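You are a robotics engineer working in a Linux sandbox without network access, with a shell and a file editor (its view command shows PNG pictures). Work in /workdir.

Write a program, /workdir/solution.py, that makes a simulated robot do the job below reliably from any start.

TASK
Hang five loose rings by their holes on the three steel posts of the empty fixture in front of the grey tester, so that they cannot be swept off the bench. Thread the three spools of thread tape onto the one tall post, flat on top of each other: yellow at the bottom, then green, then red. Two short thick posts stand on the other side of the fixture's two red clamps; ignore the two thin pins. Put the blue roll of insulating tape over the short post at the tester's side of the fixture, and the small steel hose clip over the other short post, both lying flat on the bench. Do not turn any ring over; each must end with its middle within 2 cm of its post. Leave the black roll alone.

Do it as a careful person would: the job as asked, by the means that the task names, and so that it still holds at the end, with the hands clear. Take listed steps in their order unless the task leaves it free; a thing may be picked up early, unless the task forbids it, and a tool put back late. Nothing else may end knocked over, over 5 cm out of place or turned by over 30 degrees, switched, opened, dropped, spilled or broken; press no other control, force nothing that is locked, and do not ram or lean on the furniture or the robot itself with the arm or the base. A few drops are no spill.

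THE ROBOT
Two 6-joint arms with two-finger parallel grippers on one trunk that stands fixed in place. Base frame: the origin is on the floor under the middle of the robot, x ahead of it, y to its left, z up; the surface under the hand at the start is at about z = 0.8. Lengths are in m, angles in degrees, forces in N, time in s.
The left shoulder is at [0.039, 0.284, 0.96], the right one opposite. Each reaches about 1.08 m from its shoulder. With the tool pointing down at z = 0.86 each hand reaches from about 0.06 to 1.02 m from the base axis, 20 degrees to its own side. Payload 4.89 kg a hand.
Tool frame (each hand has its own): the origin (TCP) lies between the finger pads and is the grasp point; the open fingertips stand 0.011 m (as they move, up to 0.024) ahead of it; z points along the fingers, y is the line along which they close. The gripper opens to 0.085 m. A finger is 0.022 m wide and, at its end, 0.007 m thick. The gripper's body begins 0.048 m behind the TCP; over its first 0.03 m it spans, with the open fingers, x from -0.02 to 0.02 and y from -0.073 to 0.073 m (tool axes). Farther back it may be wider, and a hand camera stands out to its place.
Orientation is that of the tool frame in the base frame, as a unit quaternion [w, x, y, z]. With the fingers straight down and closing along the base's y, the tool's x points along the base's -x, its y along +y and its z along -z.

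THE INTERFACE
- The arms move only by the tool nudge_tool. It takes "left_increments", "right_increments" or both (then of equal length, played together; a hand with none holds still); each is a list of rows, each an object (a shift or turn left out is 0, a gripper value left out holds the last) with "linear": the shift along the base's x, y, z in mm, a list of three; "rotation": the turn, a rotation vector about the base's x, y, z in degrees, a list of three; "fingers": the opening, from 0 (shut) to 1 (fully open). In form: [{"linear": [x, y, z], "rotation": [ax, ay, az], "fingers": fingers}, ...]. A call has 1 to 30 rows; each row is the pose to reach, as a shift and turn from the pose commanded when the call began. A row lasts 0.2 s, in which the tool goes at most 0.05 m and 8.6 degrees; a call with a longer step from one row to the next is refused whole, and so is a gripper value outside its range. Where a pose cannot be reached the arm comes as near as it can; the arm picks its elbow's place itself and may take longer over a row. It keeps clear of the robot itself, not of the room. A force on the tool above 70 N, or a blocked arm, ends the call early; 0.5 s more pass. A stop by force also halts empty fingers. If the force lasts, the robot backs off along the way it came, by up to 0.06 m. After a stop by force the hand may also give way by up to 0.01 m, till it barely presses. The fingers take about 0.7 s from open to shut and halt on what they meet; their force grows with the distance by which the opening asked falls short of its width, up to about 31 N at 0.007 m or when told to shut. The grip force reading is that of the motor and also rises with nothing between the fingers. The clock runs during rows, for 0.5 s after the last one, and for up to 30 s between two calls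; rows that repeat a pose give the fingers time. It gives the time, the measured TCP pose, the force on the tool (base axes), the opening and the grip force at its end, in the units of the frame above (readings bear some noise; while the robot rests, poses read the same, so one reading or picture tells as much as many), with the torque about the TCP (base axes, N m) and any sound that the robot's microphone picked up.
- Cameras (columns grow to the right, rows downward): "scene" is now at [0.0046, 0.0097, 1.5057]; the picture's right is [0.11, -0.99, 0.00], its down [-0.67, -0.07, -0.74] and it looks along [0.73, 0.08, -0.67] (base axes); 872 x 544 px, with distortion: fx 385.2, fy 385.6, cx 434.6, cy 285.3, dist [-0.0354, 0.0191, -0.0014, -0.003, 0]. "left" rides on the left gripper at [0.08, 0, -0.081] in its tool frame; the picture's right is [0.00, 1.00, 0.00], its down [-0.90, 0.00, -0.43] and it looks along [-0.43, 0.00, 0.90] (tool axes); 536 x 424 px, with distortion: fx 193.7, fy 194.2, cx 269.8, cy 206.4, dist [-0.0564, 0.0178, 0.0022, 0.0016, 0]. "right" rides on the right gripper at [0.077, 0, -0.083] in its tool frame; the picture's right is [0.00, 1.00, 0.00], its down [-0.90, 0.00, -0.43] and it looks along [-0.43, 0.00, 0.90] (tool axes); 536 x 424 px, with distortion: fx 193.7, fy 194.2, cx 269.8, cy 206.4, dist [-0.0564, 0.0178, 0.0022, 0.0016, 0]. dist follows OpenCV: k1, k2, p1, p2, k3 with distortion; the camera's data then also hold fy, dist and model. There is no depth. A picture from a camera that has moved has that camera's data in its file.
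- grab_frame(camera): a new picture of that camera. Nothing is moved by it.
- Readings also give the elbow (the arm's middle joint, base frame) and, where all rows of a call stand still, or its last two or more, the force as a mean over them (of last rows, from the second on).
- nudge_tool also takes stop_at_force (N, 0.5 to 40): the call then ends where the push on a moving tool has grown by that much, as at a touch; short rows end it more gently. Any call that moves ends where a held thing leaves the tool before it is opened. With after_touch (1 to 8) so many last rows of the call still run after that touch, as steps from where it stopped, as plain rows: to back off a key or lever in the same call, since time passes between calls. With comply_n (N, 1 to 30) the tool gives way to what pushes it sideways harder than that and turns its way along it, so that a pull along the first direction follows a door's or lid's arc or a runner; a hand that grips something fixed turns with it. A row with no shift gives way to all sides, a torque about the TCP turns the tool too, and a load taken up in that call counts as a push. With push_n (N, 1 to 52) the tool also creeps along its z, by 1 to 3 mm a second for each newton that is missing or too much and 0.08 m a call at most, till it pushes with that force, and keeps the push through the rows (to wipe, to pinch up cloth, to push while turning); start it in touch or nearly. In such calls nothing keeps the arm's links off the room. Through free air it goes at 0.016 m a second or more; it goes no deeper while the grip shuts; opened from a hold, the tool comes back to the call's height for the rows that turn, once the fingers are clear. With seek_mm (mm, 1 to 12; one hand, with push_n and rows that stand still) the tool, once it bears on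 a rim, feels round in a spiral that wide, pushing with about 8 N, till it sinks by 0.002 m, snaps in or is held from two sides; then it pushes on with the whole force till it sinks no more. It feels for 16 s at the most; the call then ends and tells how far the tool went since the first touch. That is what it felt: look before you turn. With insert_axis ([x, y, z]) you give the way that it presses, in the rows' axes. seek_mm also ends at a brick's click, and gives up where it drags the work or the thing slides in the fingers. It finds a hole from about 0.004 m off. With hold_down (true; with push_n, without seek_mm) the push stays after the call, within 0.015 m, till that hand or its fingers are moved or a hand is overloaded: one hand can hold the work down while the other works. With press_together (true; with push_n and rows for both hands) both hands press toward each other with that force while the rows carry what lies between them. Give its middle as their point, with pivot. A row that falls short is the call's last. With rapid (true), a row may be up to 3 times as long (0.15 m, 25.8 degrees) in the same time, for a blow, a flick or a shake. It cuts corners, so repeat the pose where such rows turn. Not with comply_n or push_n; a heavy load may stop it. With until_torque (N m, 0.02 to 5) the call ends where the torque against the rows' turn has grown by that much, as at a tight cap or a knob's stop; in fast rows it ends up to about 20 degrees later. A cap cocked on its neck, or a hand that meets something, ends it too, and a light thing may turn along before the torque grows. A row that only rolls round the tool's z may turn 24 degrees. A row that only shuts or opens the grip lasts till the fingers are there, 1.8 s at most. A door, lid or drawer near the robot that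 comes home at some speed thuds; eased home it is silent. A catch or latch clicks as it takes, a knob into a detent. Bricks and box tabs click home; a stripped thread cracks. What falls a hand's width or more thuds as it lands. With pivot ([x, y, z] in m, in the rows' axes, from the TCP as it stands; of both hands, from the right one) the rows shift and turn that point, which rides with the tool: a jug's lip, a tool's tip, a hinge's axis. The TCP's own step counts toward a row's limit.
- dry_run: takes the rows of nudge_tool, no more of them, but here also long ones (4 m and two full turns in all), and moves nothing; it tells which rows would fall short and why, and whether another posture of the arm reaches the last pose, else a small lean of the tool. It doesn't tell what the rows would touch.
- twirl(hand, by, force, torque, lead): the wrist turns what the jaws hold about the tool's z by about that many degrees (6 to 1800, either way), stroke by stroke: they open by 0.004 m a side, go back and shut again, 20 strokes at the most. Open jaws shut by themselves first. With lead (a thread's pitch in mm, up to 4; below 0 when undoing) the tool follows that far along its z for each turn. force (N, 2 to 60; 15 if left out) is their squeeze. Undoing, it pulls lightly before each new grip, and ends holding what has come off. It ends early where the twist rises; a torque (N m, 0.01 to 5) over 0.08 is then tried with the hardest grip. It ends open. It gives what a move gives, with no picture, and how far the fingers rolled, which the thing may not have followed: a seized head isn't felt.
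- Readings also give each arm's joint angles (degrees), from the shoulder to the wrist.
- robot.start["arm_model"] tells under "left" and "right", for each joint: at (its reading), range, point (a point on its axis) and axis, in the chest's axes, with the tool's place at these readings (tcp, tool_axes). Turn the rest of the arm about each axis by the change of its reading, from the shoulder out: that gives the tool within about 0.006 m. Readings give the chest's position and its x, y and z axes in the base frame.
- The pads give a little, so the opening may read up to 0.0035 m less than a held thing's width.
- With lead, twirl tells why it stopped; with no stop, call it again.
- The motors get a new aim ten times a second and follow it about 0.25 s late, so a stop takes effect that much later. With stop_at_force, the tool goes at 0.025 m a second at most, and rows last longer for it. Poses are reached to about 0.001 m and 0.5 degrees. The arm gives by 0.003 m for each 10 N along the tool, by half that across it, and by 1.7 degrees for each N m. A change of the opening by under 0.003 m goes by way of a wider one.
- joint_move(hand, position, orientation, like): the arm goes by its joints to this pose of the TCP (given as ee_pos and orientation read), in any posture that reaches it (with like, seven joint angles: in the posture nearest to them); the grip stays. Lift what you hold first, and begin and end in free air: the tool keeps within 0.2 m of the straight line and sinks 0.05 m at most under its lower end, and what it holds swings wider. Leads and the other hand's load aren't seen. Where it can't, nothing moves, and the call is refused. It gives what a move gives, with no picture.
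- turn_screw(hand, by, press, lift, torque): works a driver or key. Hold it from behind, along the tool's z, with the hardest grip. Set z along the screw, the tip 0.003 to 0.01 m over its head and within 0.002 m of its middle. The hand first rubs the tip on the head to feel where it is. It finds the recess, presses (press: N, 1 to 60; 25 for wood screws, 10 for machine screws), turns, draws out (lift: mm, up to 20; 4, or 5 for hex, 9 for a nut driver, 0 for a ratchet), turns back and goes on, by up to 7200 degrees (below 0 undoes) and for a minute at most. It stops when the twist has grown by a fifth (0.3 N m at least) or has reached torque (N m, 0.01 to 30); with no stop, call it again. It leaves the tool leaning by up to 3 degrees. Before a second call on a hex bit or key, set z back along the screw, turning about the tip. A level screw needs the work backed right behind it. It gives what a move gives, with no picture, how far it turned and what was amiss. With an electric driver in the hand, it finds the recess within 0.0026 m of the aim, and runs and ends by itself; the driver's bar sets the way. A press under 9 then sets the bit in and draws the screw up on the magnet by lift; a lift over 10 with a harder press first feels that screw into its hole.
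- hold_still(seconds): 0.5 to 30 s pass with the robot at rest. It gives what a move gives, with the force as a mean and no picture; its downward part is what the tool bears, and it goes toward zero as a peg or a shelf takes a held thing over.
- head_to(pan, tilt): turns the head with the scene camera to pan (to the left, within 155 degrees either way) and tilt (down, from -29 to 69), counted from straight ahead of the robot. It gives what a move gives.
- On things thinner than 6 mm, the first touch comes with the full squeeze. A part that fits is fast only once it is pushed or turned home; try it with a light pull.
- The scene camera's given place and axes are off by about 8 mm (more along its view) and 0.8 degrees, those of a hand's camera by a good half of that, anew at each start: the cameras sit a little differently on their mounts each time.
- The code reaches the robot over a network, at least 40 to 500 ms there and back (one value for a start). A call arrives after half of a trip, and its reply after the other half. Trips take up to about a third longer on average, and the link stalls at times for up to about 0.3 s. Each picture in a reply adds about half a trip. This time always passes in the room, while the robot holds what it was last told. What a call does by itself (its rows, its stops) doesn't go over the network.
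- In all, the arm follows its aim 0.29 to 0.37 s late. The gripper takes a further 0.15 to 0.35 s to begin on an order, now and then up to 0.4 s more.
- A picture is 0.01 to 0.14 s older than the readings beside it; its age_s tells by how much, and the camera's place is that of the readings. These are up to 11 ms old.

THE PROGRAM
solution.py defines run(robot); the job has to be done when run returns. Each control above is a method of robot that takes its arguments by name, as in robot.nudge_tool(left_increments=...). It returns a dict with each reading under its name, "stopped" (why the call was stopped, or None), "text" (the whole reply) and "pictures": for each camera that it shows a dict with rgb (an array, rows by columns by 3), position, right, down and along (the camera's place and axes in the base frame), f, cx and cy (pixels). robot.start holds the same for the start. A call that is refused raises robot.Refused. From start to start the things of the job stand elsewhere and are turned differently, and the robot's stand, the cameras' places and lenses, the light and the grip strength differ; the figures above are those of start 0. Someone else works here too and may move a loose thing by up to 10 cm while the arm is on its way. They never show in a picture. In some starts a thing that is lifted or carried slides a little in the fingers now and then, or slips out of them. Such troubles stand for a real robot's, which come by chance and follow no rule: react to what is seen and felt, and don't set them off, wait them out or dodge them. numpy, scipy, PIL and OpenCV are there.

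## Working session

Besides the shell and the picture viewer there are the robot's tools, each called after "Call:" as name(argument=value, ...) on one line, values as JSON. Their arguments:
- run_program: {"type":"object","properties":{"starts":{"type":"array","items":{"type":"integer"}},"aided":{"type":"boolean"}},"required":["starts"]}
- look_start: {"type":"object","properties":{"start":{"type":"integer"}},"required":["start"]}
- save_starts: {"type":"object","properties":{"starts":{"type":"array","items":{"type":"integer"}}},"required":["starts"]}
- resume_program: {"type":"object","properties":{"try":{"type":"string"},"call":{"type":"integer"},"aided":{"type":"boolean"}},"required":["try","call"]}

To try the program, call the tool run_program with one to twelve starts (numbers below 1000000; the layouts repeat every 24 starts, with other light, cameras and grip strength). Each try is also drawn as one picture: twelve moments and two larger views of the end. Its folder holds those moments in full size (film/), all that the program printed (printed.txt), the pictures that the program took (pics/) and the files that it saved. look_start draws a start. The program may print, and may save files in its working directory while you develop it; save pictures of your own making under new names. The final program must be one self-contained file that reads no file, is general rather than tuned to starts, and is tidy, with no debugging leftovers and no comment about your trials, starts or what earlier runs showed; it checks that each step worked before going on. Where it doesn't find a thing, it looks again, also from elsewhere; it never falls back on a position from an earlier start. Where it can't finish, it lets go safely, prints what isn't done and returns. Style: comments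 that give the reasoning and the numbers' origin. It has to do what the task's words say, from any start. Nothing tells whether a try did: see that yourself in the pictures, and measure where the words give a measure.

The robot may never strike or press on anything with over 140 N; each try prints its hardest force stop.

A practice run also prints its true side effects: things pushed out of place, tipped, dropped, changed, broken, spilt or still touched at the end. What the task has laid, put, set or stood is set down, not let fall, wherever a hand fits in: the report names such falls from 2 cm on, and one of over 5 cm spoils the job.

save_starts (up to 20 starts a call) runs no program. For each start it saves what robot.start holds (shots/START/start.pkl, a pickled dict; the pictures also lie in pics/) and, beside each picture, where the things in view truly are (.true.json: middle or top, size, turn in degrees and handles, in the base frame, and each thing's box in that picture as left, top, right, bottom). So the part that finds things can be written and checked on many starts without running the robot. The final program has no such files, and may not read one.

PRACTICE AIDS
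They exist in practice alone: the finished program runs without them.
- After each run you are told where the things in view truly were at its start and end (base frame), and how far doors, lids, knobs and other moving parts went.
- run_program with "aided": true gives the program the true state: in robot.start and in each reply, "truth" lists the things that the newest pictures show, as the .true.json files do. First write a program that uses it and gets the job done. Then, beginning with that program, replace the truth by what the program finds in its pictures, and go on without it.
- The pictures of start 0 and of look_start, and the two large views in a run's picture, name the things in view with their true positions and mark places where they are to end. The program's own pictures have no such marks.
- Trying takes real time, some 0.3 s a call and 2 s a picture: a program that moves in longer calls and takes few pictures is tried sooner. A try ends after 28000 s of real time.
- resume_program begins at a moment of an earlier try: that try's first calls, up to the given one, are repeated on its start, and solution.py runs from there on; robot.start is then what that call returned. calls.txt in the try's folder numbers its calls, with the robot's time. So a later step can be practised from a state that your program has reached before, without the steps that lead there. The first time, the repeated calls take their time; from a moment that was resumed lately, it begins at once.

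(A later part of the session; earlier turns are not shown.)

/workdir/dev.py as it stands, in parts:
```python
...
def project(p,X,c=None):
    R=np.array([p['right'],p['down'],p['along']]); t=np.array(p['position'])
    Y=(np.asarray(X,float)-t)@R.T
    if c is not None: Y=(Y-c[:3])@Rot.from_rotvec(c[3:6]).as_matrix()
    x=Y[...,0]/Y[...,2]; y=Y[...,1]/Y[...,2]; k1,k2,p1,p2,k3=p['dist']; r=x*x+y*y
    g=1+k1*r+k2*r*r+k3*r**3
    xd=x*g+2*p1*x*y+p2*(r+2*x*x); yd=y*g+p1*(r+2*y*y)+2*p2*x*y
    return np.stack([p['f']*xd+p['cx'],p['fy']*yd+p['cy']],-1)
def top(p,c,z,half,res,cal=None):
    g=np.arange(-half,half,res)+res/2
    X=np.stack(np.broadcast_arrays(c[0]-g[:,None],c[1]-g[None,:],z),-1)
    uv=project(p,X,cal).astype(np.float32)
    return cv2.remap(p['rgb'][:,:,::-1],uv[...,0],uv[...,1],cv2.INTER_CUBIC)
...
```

View /workdir/v/a.png

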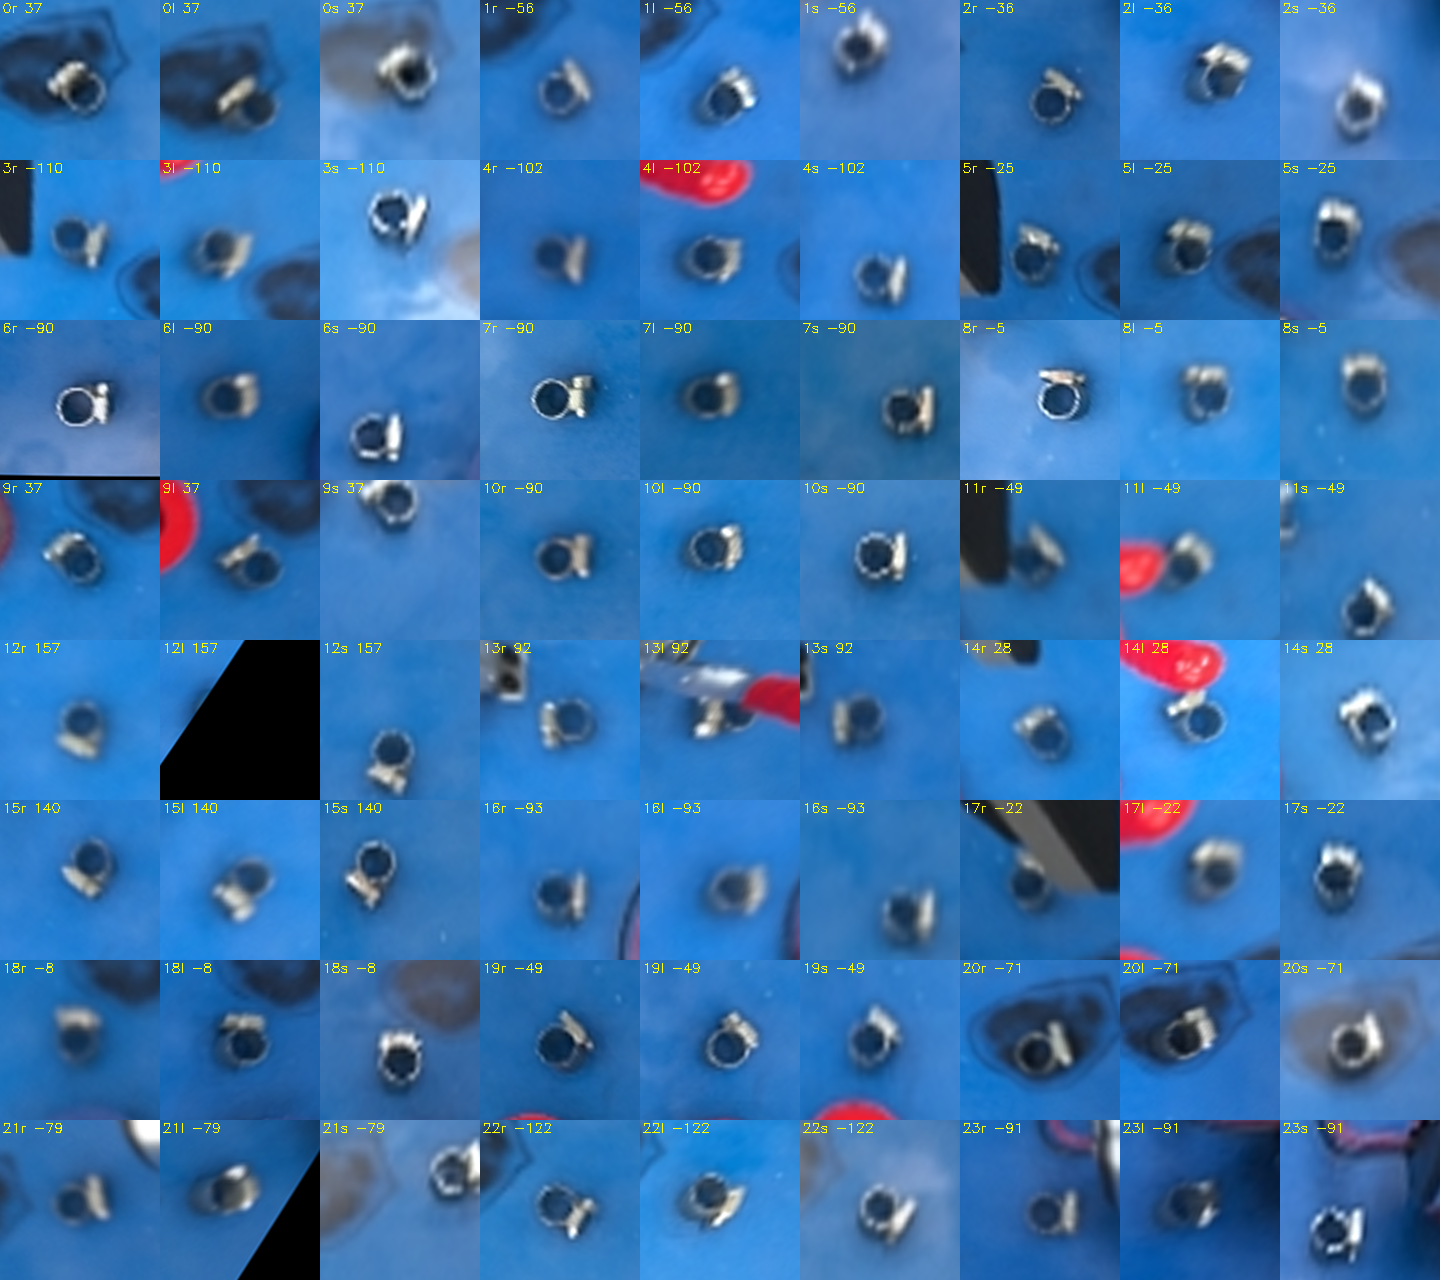

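```bash
mkdir -p /workdir/src; cd /workdir/src; cat > p1_model.py <<'E'
"""Hang five rings on the posts of the test fixture.

The two hand cameras do all the looking. The program surveys the bench, finds the fixture by
its clamps, corrects each camera's mount on the bench's own texture, and maps what stands in
the way. Each ring is then gripped from outside, carried low, measured in the fingers, lowered
over its post until it bears, and looked at again once it is free.

Lengths are in metres and angles in degrees. A ring's place is the middle of its top face.
"""
import cv2
import numpy as np
from scipy import ndimage
from scipy.optimize import least_squares
from scipy.spatial import cKDTree
from scipy.spatial.transform import Rotation

UP = np.array([0.0, 0.0, 1.0])


class Trouble(Exception):
    """A step did not work; the text says what was seen or felt."""


# ------------------------------------------------------------------------------- shapes

def heading(angle):
    """The level unit vector at this angle from the base's x."""
    return np.array([np.cos(np.radians(angle)), np.sin(np.radians(angle)), 0.0])


def turn(angle):
    """The matrix that turns about the vertical."""
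    return np.array([heading(angle), heading(angle + 90), UP]).T


def wrap(angle):
    return (angle + 180) % 360 - 180


def spaced(low, high, step):
    return np.linspace(low, high, int(np.ceil(abs(high - low) / step)) + 1)


def block(xs, ys, zs, step=0.004):
    """Points on the surface of a box that spans these ranges."""
    grid = np.stack(np.meshgrid(*(spaced(*r, step) for r in (xs, ys, zs)), indexing="ij"), -1)
    skin = np.ones(grid.shape[:3], bool)
    skin[1:-1, 1:-1, 1:-1] = False
    return grid[skin]


def bar(start, end, across, width, thickness, step=0.004):
    """Points on a box from start to end, with its width along the unit vector `across`."""
    along = np.subtract(end, start)
    length = np.linalg.norm(along)
    axes = np.array([along / length, across, np.cross(along / length, across)])
    return start + block((0, length), (-width / 2, width / 2),
                         (-thickness / 2, thickness / 2), step) @ axes


def drum(radius, low, high, step=0.004):
    """Points on the wall of an upright cylinder."""
    rim = [radius * heading(a) for a in spaced(0, 360, np.degrees(step / radius))]
    return np.vstack([rim + z * UP for z in spaced(low, high, step)])


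# --------------------------------------------------------------------------- the things
# All sizes in this section were measured on the things in calibrated hand-camera pictures.

# The fixture's own frame lies on the bench midway between its clamps, with x toward the
# tester. Each post is given by the middle of its top.
POSTS = {"tall": (-0.019, 0.098, 0.055), "far": (0.044, -0.053, 0.020),
         "near": (-0.044, -0.053, 0.020)}
POST_RADIUS = 0.005
HANDLE = (0.129, 0.0, 0.072)  # the middle of the rear clamp's red handle
CLAMP_FOOT = (0.080, 0.0, 0.005)


def clamp_points():
    """The two open clamps and the two thin pins; one half is the other turned round."""
    y = (0, 1, 0)
    half = np.vstack([
        block((0.067, 0.094), (-0.021, 0.021), (0, 0.008)),  # foot with its screws
        block((0.067, 0.096), (-0.008, 0.008), (0, 0.030)),  # body
        bar((0.093, 0, 0.014), (0.116, 0, 0.052), y, 0.016, 0.020),  # lever
        bar((0.118, 0, 0.055), (0.141, 0, 0.087), y, 0.016, 0.024),  # handle
        block((0.066, 0.082), (-0.007, 0.007), (0.030, 0.064)),  # raised arm
        block((0.054, 0.088), (-0.007, 0.007), (0.046, 0.064)),  # spindle
        drum(0.002, 0, 0.016) + (0.040, 0.029, 0)])  # thin pin
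    return np.vstack([half, half @ turn(180).T])


class Ring:
    """A loose ring: its shape, its looks, and where it was last seen.

    `marks` are the circles on its top face that are measured: a radius, and whether the
    `tint` channel rises (+1) or falls (-1) outward there, or peaks (0).
    """

    def __init__(self, name, tint, radius, hole, height, marks, post=None, under=None):
        self.name, self.tint, self.marks = name, tint, marks
        self.radius, self.hole, self.height = radius, hole, height
        self.post, self.under = post, under
        self.is_clip = len(marks) == 1
        self.place = None
        self.yaw = 0.0  # the way from the clip's middle to its screw
        self.hung = False

    def body(self, yaw):
        """Points on its outside, from the middle of its top face."""
        points = np.vstack([drum(r, -self.height, 0) for r in (self.hole, self.radius)])
        if self.is_clip:
            points = np.vstack([points, block(*CLIP_SCREW, (-self.height, 0)) @ turn(yaw).T])
        return points


CLIP_SCREW = ((0.0095, 0.0165), (-0.009, 0.013))  # screw and housing: outward, sideways


def make_rings():
    """The five rings in the order of the job, and the black roll that is only steered round."""
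    spool = (0.027, 0.012, 0.015, [(0.012, 1), (0.027, -1)])
    roll = ("pale", 0.031, 0.0165, 0.019, [(0.0165, 1), (0.0205, -1)])  # marks: cardboard core
    yellow = Ring("yellow spool", "yellow", *spool, "tall")
    green = Ring("green spool", "green", *spool, "tall", yellow)
    red = Ring("red spool", "red", *spool, "tall", green)
    blue = Ring("blue roll", *roll, "far")
    clip = Ring("hose clip", "pale", 0.0095, 0.0088, 0.009, [(0.0092, 0)], "near")
    return [yellow, green, red, blue, clip, Ring("black roll", *roll)]


# -------------------------------------------------------------------------- the gripper

OPEN = 0.085
PAD_HALF_WIDTH = 0.011


def tip_ahead(gap):
    """How far the fingertips stand ahead of the TCP.

    They swing on 57.5 mm links, which gives the stated 11 mm when open and 24 mm when shut.
    """
    return np.sqrt(0.0575 ** 2 - (gap / 2 - 0.0055) ** 2) - 0.0331


def gripper_parts(gap):
    """The convex parts that the hand's own camera can see, as points in the tool frame.

    The sizes are the stated ones, filled in from side views of the gripper.
    """
    y, tip, x = gap / 2, tip_ahead(gap), (1, 0, 0)
    pad = (-PAD_HALF_WIDTH, PAD_HALF_WIDTH)
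    finger = [
        block(pad, (y, y + 0.007), (tip - 0.038, tip)),
        block(pad, (y + 0.007, y + 0.0135), (tip - 0.038, tip - 0.008), 0.007),
        block((-0.0135, 0.0135), (y, y + 0.016), (tip - 0.052, tip - 0.037), 0.007),
        block((-0.0135, 0.0135), (y + 0.016, y + 0.031), (tip - 0.057, tip - 0.042), 0.007),
        bar((0, y + 0.008, tip - 0.047), (0, 0.013, -0.077), x, 0.038, 0.013, 0.007),
        bar((0, y + 0.025, tip - 0.049), (0, 0.061, tip - 0.101), x, 0.027, 0.014, 0.007)]
    palm = block((-0.016, 0.016), (-0.042, 0.042), (-0.097, -0.048), 0.007)
    return finger + [part * (1, -1, 1) for part in finger] + [palm]


def hand_points(gap):
    """The whole hand in the tool frame: gripper, wrist, the box on its back, and camera."""
    return np.vstack(gripper_parts(gap) + [
        drum(0.038, -0.180, -0.097, 0.010),
        block((-0.053, -0.032), (-0.016, 0.016), (-0.122, -0.080), 0.007),
        block((0.037, 0.100), (-0.016, 0.016), (-0.122, -0.079), 0.007)])


def tool_axes(yaw, lean):
    """The tool's orientation: fingers down, then leant toward `yaw`, camera trailing.

    The fingers always close along a level line, so a ring gripped flat stays flat at any yaw.
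    """
    c, s = np.cos(np.radians(lean)), np.sin(np.radians(lean))
    return turn(yaw) @ np.array([[-c, 0, s], [0, 1, 0], [-s, 0, -c]])

E
cat > p2_view.py <<'E'

# ----------------------------------------------------------------------------- pictures

def ground_grid(middle, half, step, z):
    """A level square of points; rows run along the base's x and columns along its y."""
    line = np.arange(-round(half / step), round(half / step) + 1) * step
    return np.stack(np.broadcast_arrays(middle[0] + line[:, None], middle[1] + line, z), -1)


class View:
    """One picture from a hand camera, with the geometry to measure in it."""

    def __init__(self, picture, mount, tcp, axes, gap):
        self.picture, self.tcp, self.axes, self.gap = picture, tcp, axes, gap
        self.mount = mount  # shift and turn of the camera on its mount, shared by the hand
        self.frame = np.array([picture[k] for k in ("right", "down", "along")])
        # The stated principal point counts from the pixels' corners, OpenCV from their middles.
        self.lens = np.array([[picture["f"], 0, picture["cx"] - 0.5],
                              [0, picture["fy"], picture["cy"] - 0.5], [0, 0, 1]])
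        self.hidden = None
        self.mask_gripper()

    def camera(self, mount=None):
        mount = self.mount if mount is None else mount
        return (self.picture["position"] + mount[:3] @ self.frame,
                Rotation.from_rotvec(mount[3:]).as_matrix().T @ self.frame)

    def pixels(self, points, mount=None):
        eye, frame = self.camera(mount)
        local = (points - eye) @ frame.T
        depth = np.maximum(local[..., 2], 1e-3)  # what is behind the lens lands far outside
        x, y = (np.clip(local[..., i] / depth, -3, 3) for i in (0, 1))
        k1, k2, p1, p2, k3 = self.picture["dist"]
        r2 = x * x + y * y
        gain = 1 + r2 * (k1 + r2 * (k2 + r2 * k3))
        bent = np.stack([x * gain + 2 * p1 * x * y + p2 * (r2 + 2 * x * x),
                         y * gain + 2 * p2 * x * y + p1 * (r2 + 2 * y * y)], -1)
        return bent * self.lens.diagonal()[:2] + self.lens[:2, 2]

    def on_plane(self, points, origin, normal=UP, mount=None):
        """Slide points along their lines of sight onto a plane.

        With `mount`, the same pixels are traced for that mount instead of the present one.
        """
        eye, frame = self.camera()
        sight = (points - eye) @ frame.T
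        eye, frame = self.camera(mount)
        sight = sight @ frame
        return eye + sight * ((origin - eye) @ normal / (sight @ normal))[..., None]

    def mask_gripper(self):
        """Mark the pixels that the gripper covers; a mount 6 mm off moves them by 12 px."""
        mask = np.zeros(self.picture["rgb"].shape[:2], np.uint8)
        for part in gripper_parts(self.gap):
            outline = cv2.convexHull(self.pixels(self.tcp + part @ self.axes.T).astype(np.float32))
            cv2.fillConvexPoly(mask, outline.round().astype(np.int32), 1)
        grow = 3 if self.mount.any() else 25
        self.hidden = cv2.dilate(mask, np.ones((grow, grow), np.uint8)) > 0

    def channel(self, name):
        """One number a pixel that sets a kind of thing off against the blue bench."""
        r, g, b = np.moveaxis(self.picture["rgb"].astype(np.float32), -1, 0)
        if name == "yellow":
            return np.minimum(r, g) - b
        if name == "green":
            return g - np.maximum(r, b)
        if name == "red":
            return r - np.maximum(g, b) - np.maximum(g - b, 0)
        if name == "pale":  # steel and cardboard; the bench is darkest in red
            return 0.7 * r + 0.3 * g
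        if name == "grey":
            return (r + g + b) / 3
        blueness = (b - r) / (b + 20)  # bench 0.5 to 0.9, grey things under 0.2
        if name == "blue":
            return blueness
        bench = (blueness > 0.38) & (b > 75) & (b > g)
        return cv2.erode(bench.astype(np.float32), np.ones((3, 3), np.uint8))

    def sample(self, name, points):
        """A channel at a 2-D array of points; NaN where the camera does not see them."""
        image = np.where(self.hidden, np.float32("nan"), self.channel(name))
        where = self.pixels(points).astype(np.float32)
        return cv2.remap(image, where, None, cv2.INTER_LINEAR, borderValue=np.nan)

    def footprint(self, points):
        """The length on a level surface that a pixel covers there, in the worst direction."""
        offset = points - self.camera()[0]
        return (offset ** 2).sum(-1) / np.maximum(-offset[..., 2], 1e-3) / self.picture["f"]


def mean_seen(maps, fewest=1):
    """The mean over the views that see each point; 0 where too few do."""
    total = count = 0
    for values in maps:
        total, count = total + np.nan_to_num(values), count + np.isfinite(values)
    return np.where(count >= fewest, total / np.maximum(count, 1), 0).astype(np.float32)


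def correlate(image, templates, weight, faint):
    """Normalised correlation with each template; NaN where under 60 % of it is in view.

    Contrast as low as `faint` is taken for grain and scores little.
    """
    seen = np.isfinite(image)
    if not seen.any():
        return np.full((len(templates),) + image.shape, np.nan, np.float32)
    image = np.where(seen, image - np.median(image[seen]), 0).astype(np.float32)
    weight = (weight / weight.sum()).astype(np.float32)
    variance = cv2.filter2D(image ** 2, -1, weight) - cv2.filter2D(image, -1, weight) ** 2
    spread = np.sqrt(np.maximum(variance, 0) + faint ** 2)
    spread[cv2.filter2D(seen.astype(np.float32), -1, weight) < 0.6] = np.nan
    scores = []
    for template in templates:
        template = template - (template * weight).sum()
        kernel = template * weight / np.sqrt((template ** 2 * weight).sum())
        scores.append(cv2.filter2D(image, -1, kernel.astype(np.float32)) / spread)
    return np.array(scores)


def peaks(score, apart, least):
    """The (row, column) of local maxima over `least`, best first."""
    found = np.argwhere((score == ndimage.maximum_filter(score, apart)) & (score > least))
    return sorted(map(tuple, found), key=lambda cell: -score[cell])


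# -------------------------------------------------------------------- camera calibration

def match_texture(views, middle, search):
    """Pairs of points in two views that show the same patch of the bench near `middle`."""
    step, patch = 0.001, 11  # 23 mm patches hold a few scratches or specks
    grid = ground_grid(middle, 0.22, step, middle[2])
    images, usable = [], []
    for view in views:
        image = np.log(view.sample("pale", grid) + 20)
        seen = np.isfinite(image) & (view.footprint(grid) < 0.004)
        image = np.nan_to_num(image, nan=4.5)
        # Glare wanders with the viewpoint, but is smooth: keep the fine detail only.
        detail = cv2.GaussianBlur(image, (0, 0), 0.9) - cv2.GaussianBlur(image, (0, 0), 3)
        images.append(np.tanh(detail / 0.06))
        usable.append(cv2.erode(seen.astype(np.uint8), np.ones((29, 29)), borderValue=0))
    pairs, wide = [], patch + search
    for i, first in enumerate(images):
        corners = cv2.goodFeaturesToTrack(first, 150, 0.003, 14, mask=usable[i], blockSize=15)
        corners = [] if corners is None else corners.reshape(-1, 2).astype(int)
        for j, second in enumerate(images):
            found = []
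            for c, r in corners if j != i else ():
                if not (usable[j][r, c] and wide <= min(r, c) and max(r, c) < len(grid) - wide):
                    continue
                score = cv2.matchTemplate(
                    second[r - wide:r + wide + 1, c - wide:c + wide + 1],
                    first[r - patch:r + patch + 1, c - patch:c + patch + 1], cv2.TM_CCOEFF_NORMED)
                _, best, _, (u, v) = cv2.minMaxLoc(score)
                if best > 0.65 and 0 < min(u, v) and max(u, v) < 2 * search:
                    shift = [v + vertex(*score[v - 1:v + 2, u]) - search,
                             u + vertex(*score[v, u - 1:u + 2]) - search, 0]
                    found.append((grid[r, c], grid[r, c] + step * np.array(shift)))
            if found:
                pairs.append((views[i], views[j], *np.swapaxes(found, 0, 1)))
    return pairs


def vertex(before, peak, after):
    """Where the parabola through three samples tops, from the middle one."""
    return 0.5 * (before - after) / min(before - 2 * peak + after, -1e-9)


def calibrate(views, middle):
    """Correct the views' common mount until they agree on the bench; tell whether they do.

    The stated mount is some 5 mm and half a degree off, more than the clip's play on its post.
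    """
    def misses(mount):  # in pixels: lengths on the bench would reward a shrunken world
        return np.concatenate([
            b.pixels(a.on_plane(in_a, middle, mount=mount), mount) - b.pixels(in_b)
            for a, b, in_a, in_b in pairs]).ravel()

    shared = views[0].mount
    for search, scales in ((22, (3, 1, 0.3)), (4, (0.25,))):
        pairs, mount = match_texture(views, middle, search), shared.copy()
        if not pairs:
            return False
        for scale in scales:  # a robust loss drops what stands above the bench
            mount = least_squares(misses, mount, loss="cauchy", f_scale=scale, x_scale=0.001).x
        agree = np.linalg.norm(misses(mount).reshape(-1, 2), axis=1) < 0.6
        shared[:] = mount
        for view in views:
            view.mask_gripper()
    return agree.sum() > 100 and agree.mean() > 0.5 and np.linalg.norm(shared[:3]) < 0.025

E
cat > p3_find.py <<'E'

# ------------------------------------------------------------------------ finding things

def find_fixture(views, bench):
    """Likely (origin, yaw) of the fixture, best first.

    It shows as two red handles at their height and distance, each with a steel foot, and bare
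    bench between them; the other fixtures hold pumps. Its x is taken to point away from us.
    """
    step = 0.004
    grid = ground_grid((0.75, 0), 0.5, step, bench)
    red = mean_seen((np.clip(v.sample("red", grid + HANDLE[2] * UP) / 60, 0, 1) for v in views), 2)
    solid = mean_seen((1 - v.sample("bench", grid + CLAMP_FOOT[2] * UP) for v in views), 2)
    # A handle is a small red spot; red all round it would be a bin or the spool.
    handle = np.maximum(cv2.blur(red, (4, 4)) - cv2.blur(red, (15, 15)), 0)
    foot, bare = cv2.blur(solid, (6, 6)), 1 - cv2.blur(solid, (12, 12))
    clues = [(handle, HANDLE), (foot, CLAMP_FOOT), (bare, (0.02, 0.05, 0))]
    yaws = np.arange(-45, 46, 2.5)
    scores = np.array([np.prod([
        ndimage.shift(image, side * (turn(yaw) @ where)[:2] / step, order=1)
        for image, where in clues for side in (1, -1)], 0) for yaw in yaws])
    return [(grid[cell], yaws[scores[:, cell[0], cell[1]].argmax()])
            for cell in peaks(scores.max(0), 15, 0.002)]


def find_post(views, guess, within):
    """The middle of a post's top near `guess`, or None: a pale disc that all views share."""
    step = 0.00025
    grid = ground_grid(guess, within + 0.009, step, guess[2])
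    radius = np.linalg.norm(ground_grid((0, 0), 0.008, step, 0), axis=-1)
    disc = np.clip((POST_RADIUS - radius) / 0.002 + 0.4, 0, 1)
    score = mean_seen(correlate(view.sample("pale", grid), [disc], radius < 0.008, 8)[0]
                      for view in views)
    score[np.linalg.norm(grid - guess, axis=-1) > within] = 0
    best = np.unravel_index(score.argmax(), score.shape)
    return grid[best] if score[best] > 0.55 else None


def ring_templates(ring, step):
    """How a ring looks from straight above: (yaws, one template each, where they count)."""
    grid = ground_grid((0, 0), 0.022 if ring.is_clip else ring.marks[1][0] + 0.007, step, 0)
    radius = np.linalg.norm(grid, axis=-1)
    weight = radius <= grid[-1, 0, 0]

    def between(values, low, high):
        return np.clip(np.minimum(values - low, high - values) / (1.5 * step) + 0.5, 0, 1)

    if not ring.is_clip:
        return [0.0], [between(radius, ring.marks[0][0], ring.marks[1][0])], weight
    # The clip: a shaded hole, a thin bright rim, and the bright screw at one side.
    band = 0.5 * between(radius, 0.0084, 0.0100) - 0.5 * between(radius, -1, 0.008)
    yaws, templates = np.arange(-180, 180, 15.0), []
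    for yaw in yaws:
        local = grid @ turn(yaw)
        screw = between(local[..., 0], *CLIP_SCREW[0]) * between(local[..., 1], *CLIP_SCREW[1])
        templates.append(np.maximum(band, screw) + np.minimum(band, 0))
    return yaws, templates, weight


def spot_ring(ring, views, guess, within):
    """Rough (place, yaw, score) of what looks like this ring near `guess`, best first."""
    step = (0.0007 if within < 0.05 else 0.0014) if ring.is_clip else 0.002
    grid = ground_grid(guess, within + 0.035, step, guess[2])
    yaws, templates, weight = ring_templates(ring, step)

    def score_in(view):
        image = view.sample("grey" if ring.is_clip else ring.tint, grid)
        if ring.tint != "pale":  # even out the colour, which glare bleaches in places
            image = np.clip(image, 0, 45)
        image[view.footprint(grid) > (0.0035 if ring.is_clip else 0.006)] = np.nan
        return correlate(image, templates, weight, 6)

    scores = mean_seen(score_in(view) for view in views)
    best = np.where(np.linalg.norm(grid - guess, axis=-1) <= within, scores.max(0), 0)
    return [(grid[cell], yaws[scores[:, cell[0], cell[1]].argmax()], best[cell])
            for cell in peaks(best, int(0.02 / step), 0.4)]


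def tilted(tilt):
    """The axes of a ring whose top is tilted by this level rotation vector (radians)."""
    return Rotation.from_rotvec([tilt[0], tilt[1], 0]).as_matrix()


def trace_marks(ring, view, place, tilt, search):
    """Points on a ring's marks found along 48 spokes: (points, radii, spokes in view)."""
    spokes = np.array([heading(a) for a in np.arange(0, 360, 7.5)]) @ tilted(tilt).T
    step = 0.0002
    blur = 0.8 * np.linalg.norm(place - view.camera()[0]) / view.picture["f"] / step  # 0.8 px
    pad = int(3 * blur) + 1
    offsets = np.arange(-round(search / step) - pad, round(search / step) + pad + 1) * step
    points, radii, in_view = [np.empty((0, 3))], [[]], 0
    for radius, kind in ring.marks:
        rays = place + spokes[:, None] * (radius + offsets)[:, None]
        values = view.sample(ring.tint, rays)
        if kind:
            response = kind * blur * ndimage.gaussian_filter1d(values, blur, order=1, truncate=3)
        else:
            response = (ndimage.gaussian_filter1d(values, 0.5 * blur, truncate=3)
                        - ndimage.gaussian_filter1d(values, 1.5 * blur, truncate=2))
        response = response[:, pad:-pad]
        in_view += np.isfinite(response[:, response.shape[1] // 2]).sum()
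        response = np.nan_to_num(response)
        best, rows = response.argmax(1), np.arange(len(spokes))
        good = (response[rows, best] > 3) & (best > 0) & (best < response.shape[1] - 1)  # grain: 1
        points.append(rays[rows, best + pad][good])
        radii.append(np.full(good.sum(), radius))
    return np.vstack(points), np.concatenate(radii), in_view


FLAT = (1, 1, 1e-5, 1e-4, 1e-4)  # priors for a ring that is known to lie flat at its height
LOOSE = (1, 1, 0.01, 0.3, 0.3)


def fit_ring(ring, views, guess, freedom=FLAT, tilt=(0, 0)):
    """Fit a ring's marks in the views: (place, tilt, the share of its outline that fits).

    `freedom` says how far x, y, z (m) and the two tilts (radians) may well be from the guess.
    """
    start = np.r_[guess, tilt]

    def misses(pose):  # in units of a third of a pixel, about the scatter of a traced point
        normal, parts = tilted(pose[3:])[:, 2], []
        for view, (points, radii, _) in zip(views, traced):
            spokes = view.on_plane(points, pose[:3], normal) - pose[:3]
            length = np.linalg.norm(spokes, axis=1)
            ends = [view.pixels(pose[:3] + spokes * scale[:, None])
                    for scale in (radii / length, np.ones_like(length))]
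            parts.append(3 * np.sign(length - radii) * np.linalg.norm(ends[1] - ends[0], axis=1))
        return np.concatenate(parts)

    def cost(pose):  # the traced points get a Cauchy loss, the priors a plain one
        miss = misses(pose)
        return np.r_[np.sign(miss) * np.sqrt(2 * np.log1p(miss ** 2 / 2)), (pose - start) / freedom]

    pose = start
    for search in (0.0035, 0.0025, 0.002):
        traced = [trace_marks(ring, view, pose[:3], pose[3:], search) for view in views]
        if sum(len(points) for points, _, _ in traced) < 12:
            return pose[:3], pose[3:], 0.0
        pose = least_squares(cost, pose, x_scale=(1, 1, 1, 40, 40), method="lm").x
    in_view = max(sum(count for _, _, count in traced), 24 * len(ring.marks))
    return pose[:3], pose[3:], (np.abs(misses(pose)) < 2.5).sum() / in_view


def screw_yaw(view, place):
    """The way from the clip's middle to its screw, and how well the screw shows there."""
    out, side = np.meshgrid(spaced(0.0105, 0.021, 0.0005), spaced(-0.018, 0.018, 0.0005))
    local = np.stack([out.ravel(), side.ravel(), np.full(out.size, -0.001)], -1)
    (near, far), (left, right) = CLIP_SCREW
    screw = ((out < far) & (out > near) & (side > left) & (side < right)).ravel()
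    yaws = np.arange(-180, 180, 2.0)
    steel = -view.sample("blue", place + np.array([local @ turn(yaw).T for yaw in yaws]))
    pale = view.sample("pale", place + np.array([local @ turn(yaw).T for yaw in yaws]))
    looks = np.nan_to_num(np.clip(steel + 0.45, 0, 0.35) / 0.35 * np.clip(pale / 110, 0, 1))
    score = looks[:, screw].mean(1) - looks[:, ~screw].mean(1)
    return yaws[score.argmax()], score.max()


def is_blue(view, place):
    """Whether the tape round a roll's core is blue rather than black."""
    tape = view.sample("blue", place + drum(0.0255, 0, 0)[None])
    return np.isfinite(tape).any() and np.nanmedian(tape) > 0.24


def map_heights(views, grid):
    """The height of whatever stands 4 cm or more over each point of the bench.

    A spot in the air is free if some view sees bare bench through it. Lower things cannot be
    told from stains this way, but the hand travels above them and comes down by feel.
    """
    bare = [view.sample("bench", grid) for view in views]
    outline = cv2.convexHull(cv2.findNonZero((mean_seen(bare) > 0.9).astype(np.uint8)))
    on_bench = cv2.erode(cv2.fillConvexPoly(np.zeros(grid.shape[:2], np.uint8), outline, 1),
                         np.ones((7, 7), np.uint8), borderValue=0) > 0
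    step = grid[1, 0, 0] - grid[0, 0, 0]
    heights, standing = np.zeros(grid.shape[:2]), on_bench.copy()
    for height in np.arange(0.04, 0.25, 0.005):
        spots, witnesses = grid + height * UP, 0
        for view in views:
            if view.camera()[0][2] < spots[0, 0, 2] + 0.03:
                continue
            through = view.sample("bench", spots)
            standing &= ~(through > 0.99)
            if not heights.any():  # sights that end beside the bench prove nothing
                ends = (view.on_plane(spots, grid[0, 0]) - grid[0, 0])[..., :2] / step
                witnesses += np.isfinite(through) & ndimage.map_coordinates(
                    on_bench, np.moveaxis(ends, -1, 0), order=0)
        if not heights.any():
            standing &= witnesses >= 2
        heights[standing] = height + 0.005
    return heights

E
cd ..; cat > off1.py <<'E'
import time,pickle,sys
exec(''.join(open(f'src/{n}.py').read() for n in ('p1_model','p2_view','p3_find')))
np.set_printoptions(suppress=True,precision=4,linewidth=200)
from dev import grid as montage
def quat(q): return Rotation.from_quat(q[1:]+q[:1]).as_matrix()
for s in (4,23):
    L=pickle.load(open(f'runs/005_start{s}/log.pkl','rb'))
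    mounts={h:np.zeros(6) for h in ('left','right')}; V={h:[] for h in mounts}
    for r in L[1:]:
        h=list(r['pictures'])[0]
        V[h].append(View(r['pictures'][h],mounts[h],np.array(r[h+'_ee_pos']),quat(r[h+'_orientation']),r[h+'_finger_gap']))
    t=time.time(); fx=find_fixture(V['left'][:3]+V['right'][:3],0.8); print(fx,time.time()-t)
    F,yaw=fx[0]
    for h in V:
        V[h]=[V[h][i] for i in (0,1,3,4,6,8,10)]
        t=time.time(); print(calibrate(V[h],F),mounts[h][:3]*1000,np.degrees(mounts[h][3:]),time.time()-t)
        for n,p in POSTS.items(): print(n,find_post(V[h][3:],F+turn(yaw)@p,0.02))
    A=V['left']+V['right']
    for ring in make_rings():
        t=time.time(); c=spot_ring(ring,A,np.array([0.62,0,0.8+ring.height]),0.5); print(ring.name,time.time()-t)
        for p,y,sc in c[:3]:
            v=min(A,key=lambda v:v.footprint(p)+(0 if np.isfinite(v.sample('pale',p+drum(ring.radius,0,0)[None])).all() else 1))
            print('   ',p,y,round(float(sc),2),fit_ring(ring,[v],p),is_blue(v,p),screw_yaw(v,p) if ring.is_clip else '')
    t=time.time(); g=ground_grid((0.7,0),0.55,0.005,0.8); H=map_heights(A,g); print(time.time()-t)
    im=np.nan_to_num(mean_seen([v.sample('grey',g) for v in A]))
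    cv2.imwrite(f'v/h{s}.png',cv2.resize(np.hstack([cv2.applyColorMap((H*1000).astype(np.uint8),cv2.COLORMAP_TURBO)[::-1,::-1],np.dstack([im.astype(np.uint8)]*3)[::-1,::-1]]),None,fx=3.5,fy=3.5,interpolation=0))
    montage([np.where(v.hidden[...,None],v.picture['rgb'][...,::-1]//2+np.uint8([0,100,0]),v.picture['rgb'][...,::-1]) for v in (A[3],A[10])],2,f'v/k{s}.png')
cv2.imwrite('v/a.png',np.vstack([cv2.imread(f'v/h{s}.png') for s in (4,23)]))
E
python off1.py
```

```text
[(array([0.758, 0.104, 0.8  ]), np.float64(0.0))] 1.3166663646697998
True [-1.8403  2.3486 -0.8726] [-0.3709  0.2895 -0.3443] 8.45219612121582
tall [0.7402 0.198  0.855 ]
far [0.805  0.0468 0.82  ]
near [0.7167 0.0465 0.82  ]
True [-1.1538  4.8544  5.4486] [-0.1472 -0.0308 -0.0687] 7.771284341812134
tall [0.7408 0.1975 0.855 ]
far [0.805  0.0473 0.82  ]
near [0.7167 0.047  0.82  ]
yellow spool 3.3388314247131348
    [0.514 0.18  0.815] 0.0 0.69 (array([0.5128, 0.1798, 0.815 ]), array([-0., -0.]), np.float64(0.6770833333333334)) False 
green spool 3.186246156692505
    [0.544 0.05  0.815] 0.0 0.85 (array([0.5451, 0.0502, 0.815 ]), array([ 0., -0.]), np.float64(0.96875)) True 
red spool 3.151806116104126
    [0.634 0.1   0.815] 0.0 0.59 (array([0.6351, 0.1001, 0.815 ]), array([-0.,  0.]), np.float64(0.5520833333333334)) False 
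blue roll 3.5366711616516113
    [0.564 0.26  0.819] 0.0 0.83 (array([0.5645, 0.2601, 0.819 ]), array([-0., -0.]), np.float64(1.0)) False 
    [0.438 0.006 0.819] 0.0 0.77 (array([0.4377, 0.0051, 0.819 ]), array([-0.,  0.]), np.float64(1.0)) True 
hose clip 35.18406105041504
    [0.9266 0.2562 0.809 ] 0.0 0.75 (array([0.9281, 0.2572, 0.809 ]), array([-0.,  0.]), np.float64(0.3125)) True (np.float64(2.0), np.float32(0.6399062))
    [0.9532 0.2604 0.809 ] -180.0 0.72 (array([0.9517, 0.2627, 0.809 ]), array([-0.,  0.]), np.float64(0.2916666666666667)) True (np.float64(178.0), np.float32(0.61876965))
    [ 0.9182 -0.224   0.809 ] 135.0 0.71 (array([ 0.9182, -0.224 ,  0.809 ]), array([0., 0.]), 0.0) True (np.float64(118.0), np.float32(0.43439385))
black roll 3.5854485034942627
    [0.564 0.26  0.819] 0.0 0.83 (array([0.5645, 0.2601, 0.819 ]), array([-0., -0.]), np.float64(1.0)) False 
    [0.438 0.006 0.819] 0.0 0.77 (array([0.4377, 0.0051, 0.819 ]), array([-0.,  0.]), np.float64(1.0)) True 
8.05204463005066
[(array([0.806, 0.048, 0.8  ]), np.float64(0.0))] 1.1822636127471924
True [-5.8708 -0.5109  2.4775] [-0.3577 -0.1086  0.442 ] 7.830277681350708
tall [0.79   0.1473 0.855 ]
far [ 0.8548 -0.0042  0.82  ]
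near [ 0.7665 -0.0042  0.82  ]
True [ 1.616   4.915  -1.7281] [-0.0323  0.1618 -0.2739] 7.1791298389434814
tall [0.7908 0.147  0.855 ]
far [ 0.8548 -0.0035  0.82  ]
near [ 0.7665 -0.0037  0.82  ]
yellow spool 3.674428701400757
    [ 0.51  -0.018  0.815] 0.0 0.7 (array([ 0.5092, -0.0171,  0.815 ]), array([-0., -0.]), np.float64(1.0)) False 
green spool 3.477280855178833
    [ 0.454 -0.148  0.815] 0.0 0.82 (array([ 0.4549, -0.1496,  0.815 ]), array([ 0., -0.]), np.float64(0.7083333333333334)) True 
red spool 3.798067569732666
    [ 0.64  -0.048  0.815] 0.0 0.77 (array([ 0.6406, -0.0486,  0.815 ]), array([-0.,  0.]), np.float64(0.96875)) False 
blue roll 3.1521904468536377
    [ 0.568 -0.288  0.819] 0.0 0.77 (array([ 0.5686, -0.2885,  0.819 ]), array([ 0., -0.]), np.float64(1.0)) True 
    [0.57  0.112 0.819] 0.0 0.76 (array([0.5704, 0.1114, 0.819 ]), array([ 0., -0.]), np.float64(1.0)) False 
    [ 0.506 -0.016  0.819] 0.0 0.41 (array([ 0.5024, -0.0154,  0.819 ]), array([-0., -0.]), np.float64(0.21875)) False 
hose clip 29.51827120780945
    [ 0.9112 -0.3668  0.809 ] -150.0 0.75 (array([ 0.9112, -0.3668,  0.809 ]), array([0., 0.]), 0.0) True (np.float64(-172.0), np.float32(0.40274745))
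    [0.9756 0.2058 0.809 ] 0.0 0.74 (array([0.979 , 0.2056, 0.809 ]), array([-0., -0.]), np.float64(0.4583333333333333)) True (np.float64(-2.0), np.float32(0.69364226))
    [1.0022 0.2086 0.809 ] -180.0 0.73 (array([1.0015, 0.2123, 0.809 ]), array([-0., -0.]), np.float64(0.3541666666666667)) True (np.float64(178.0), np.float32(0.6449913))
black roll 2.9865987300872803
    [ 0.568 -0.288  0.819] 0.0 0.77 (array([ 0.5686, -0.2885,  0.819 ]), array([ 0., -0.]), np.float64(1.0)) True 
    [0.57  0.112 0.819] 0.0 0.76 (array([0.5704, 0.1114, 0.819 ]), array([ 0., -0.]), np.float64(1.0)) False 
    [ 0.506 -0.016  0.819] 0.0 0.41 (array([ 0.5024, -0.0154,  0.819 ]), array([-0., -0.]), np.float64(0.21875)) False 
6.459552764892578
```

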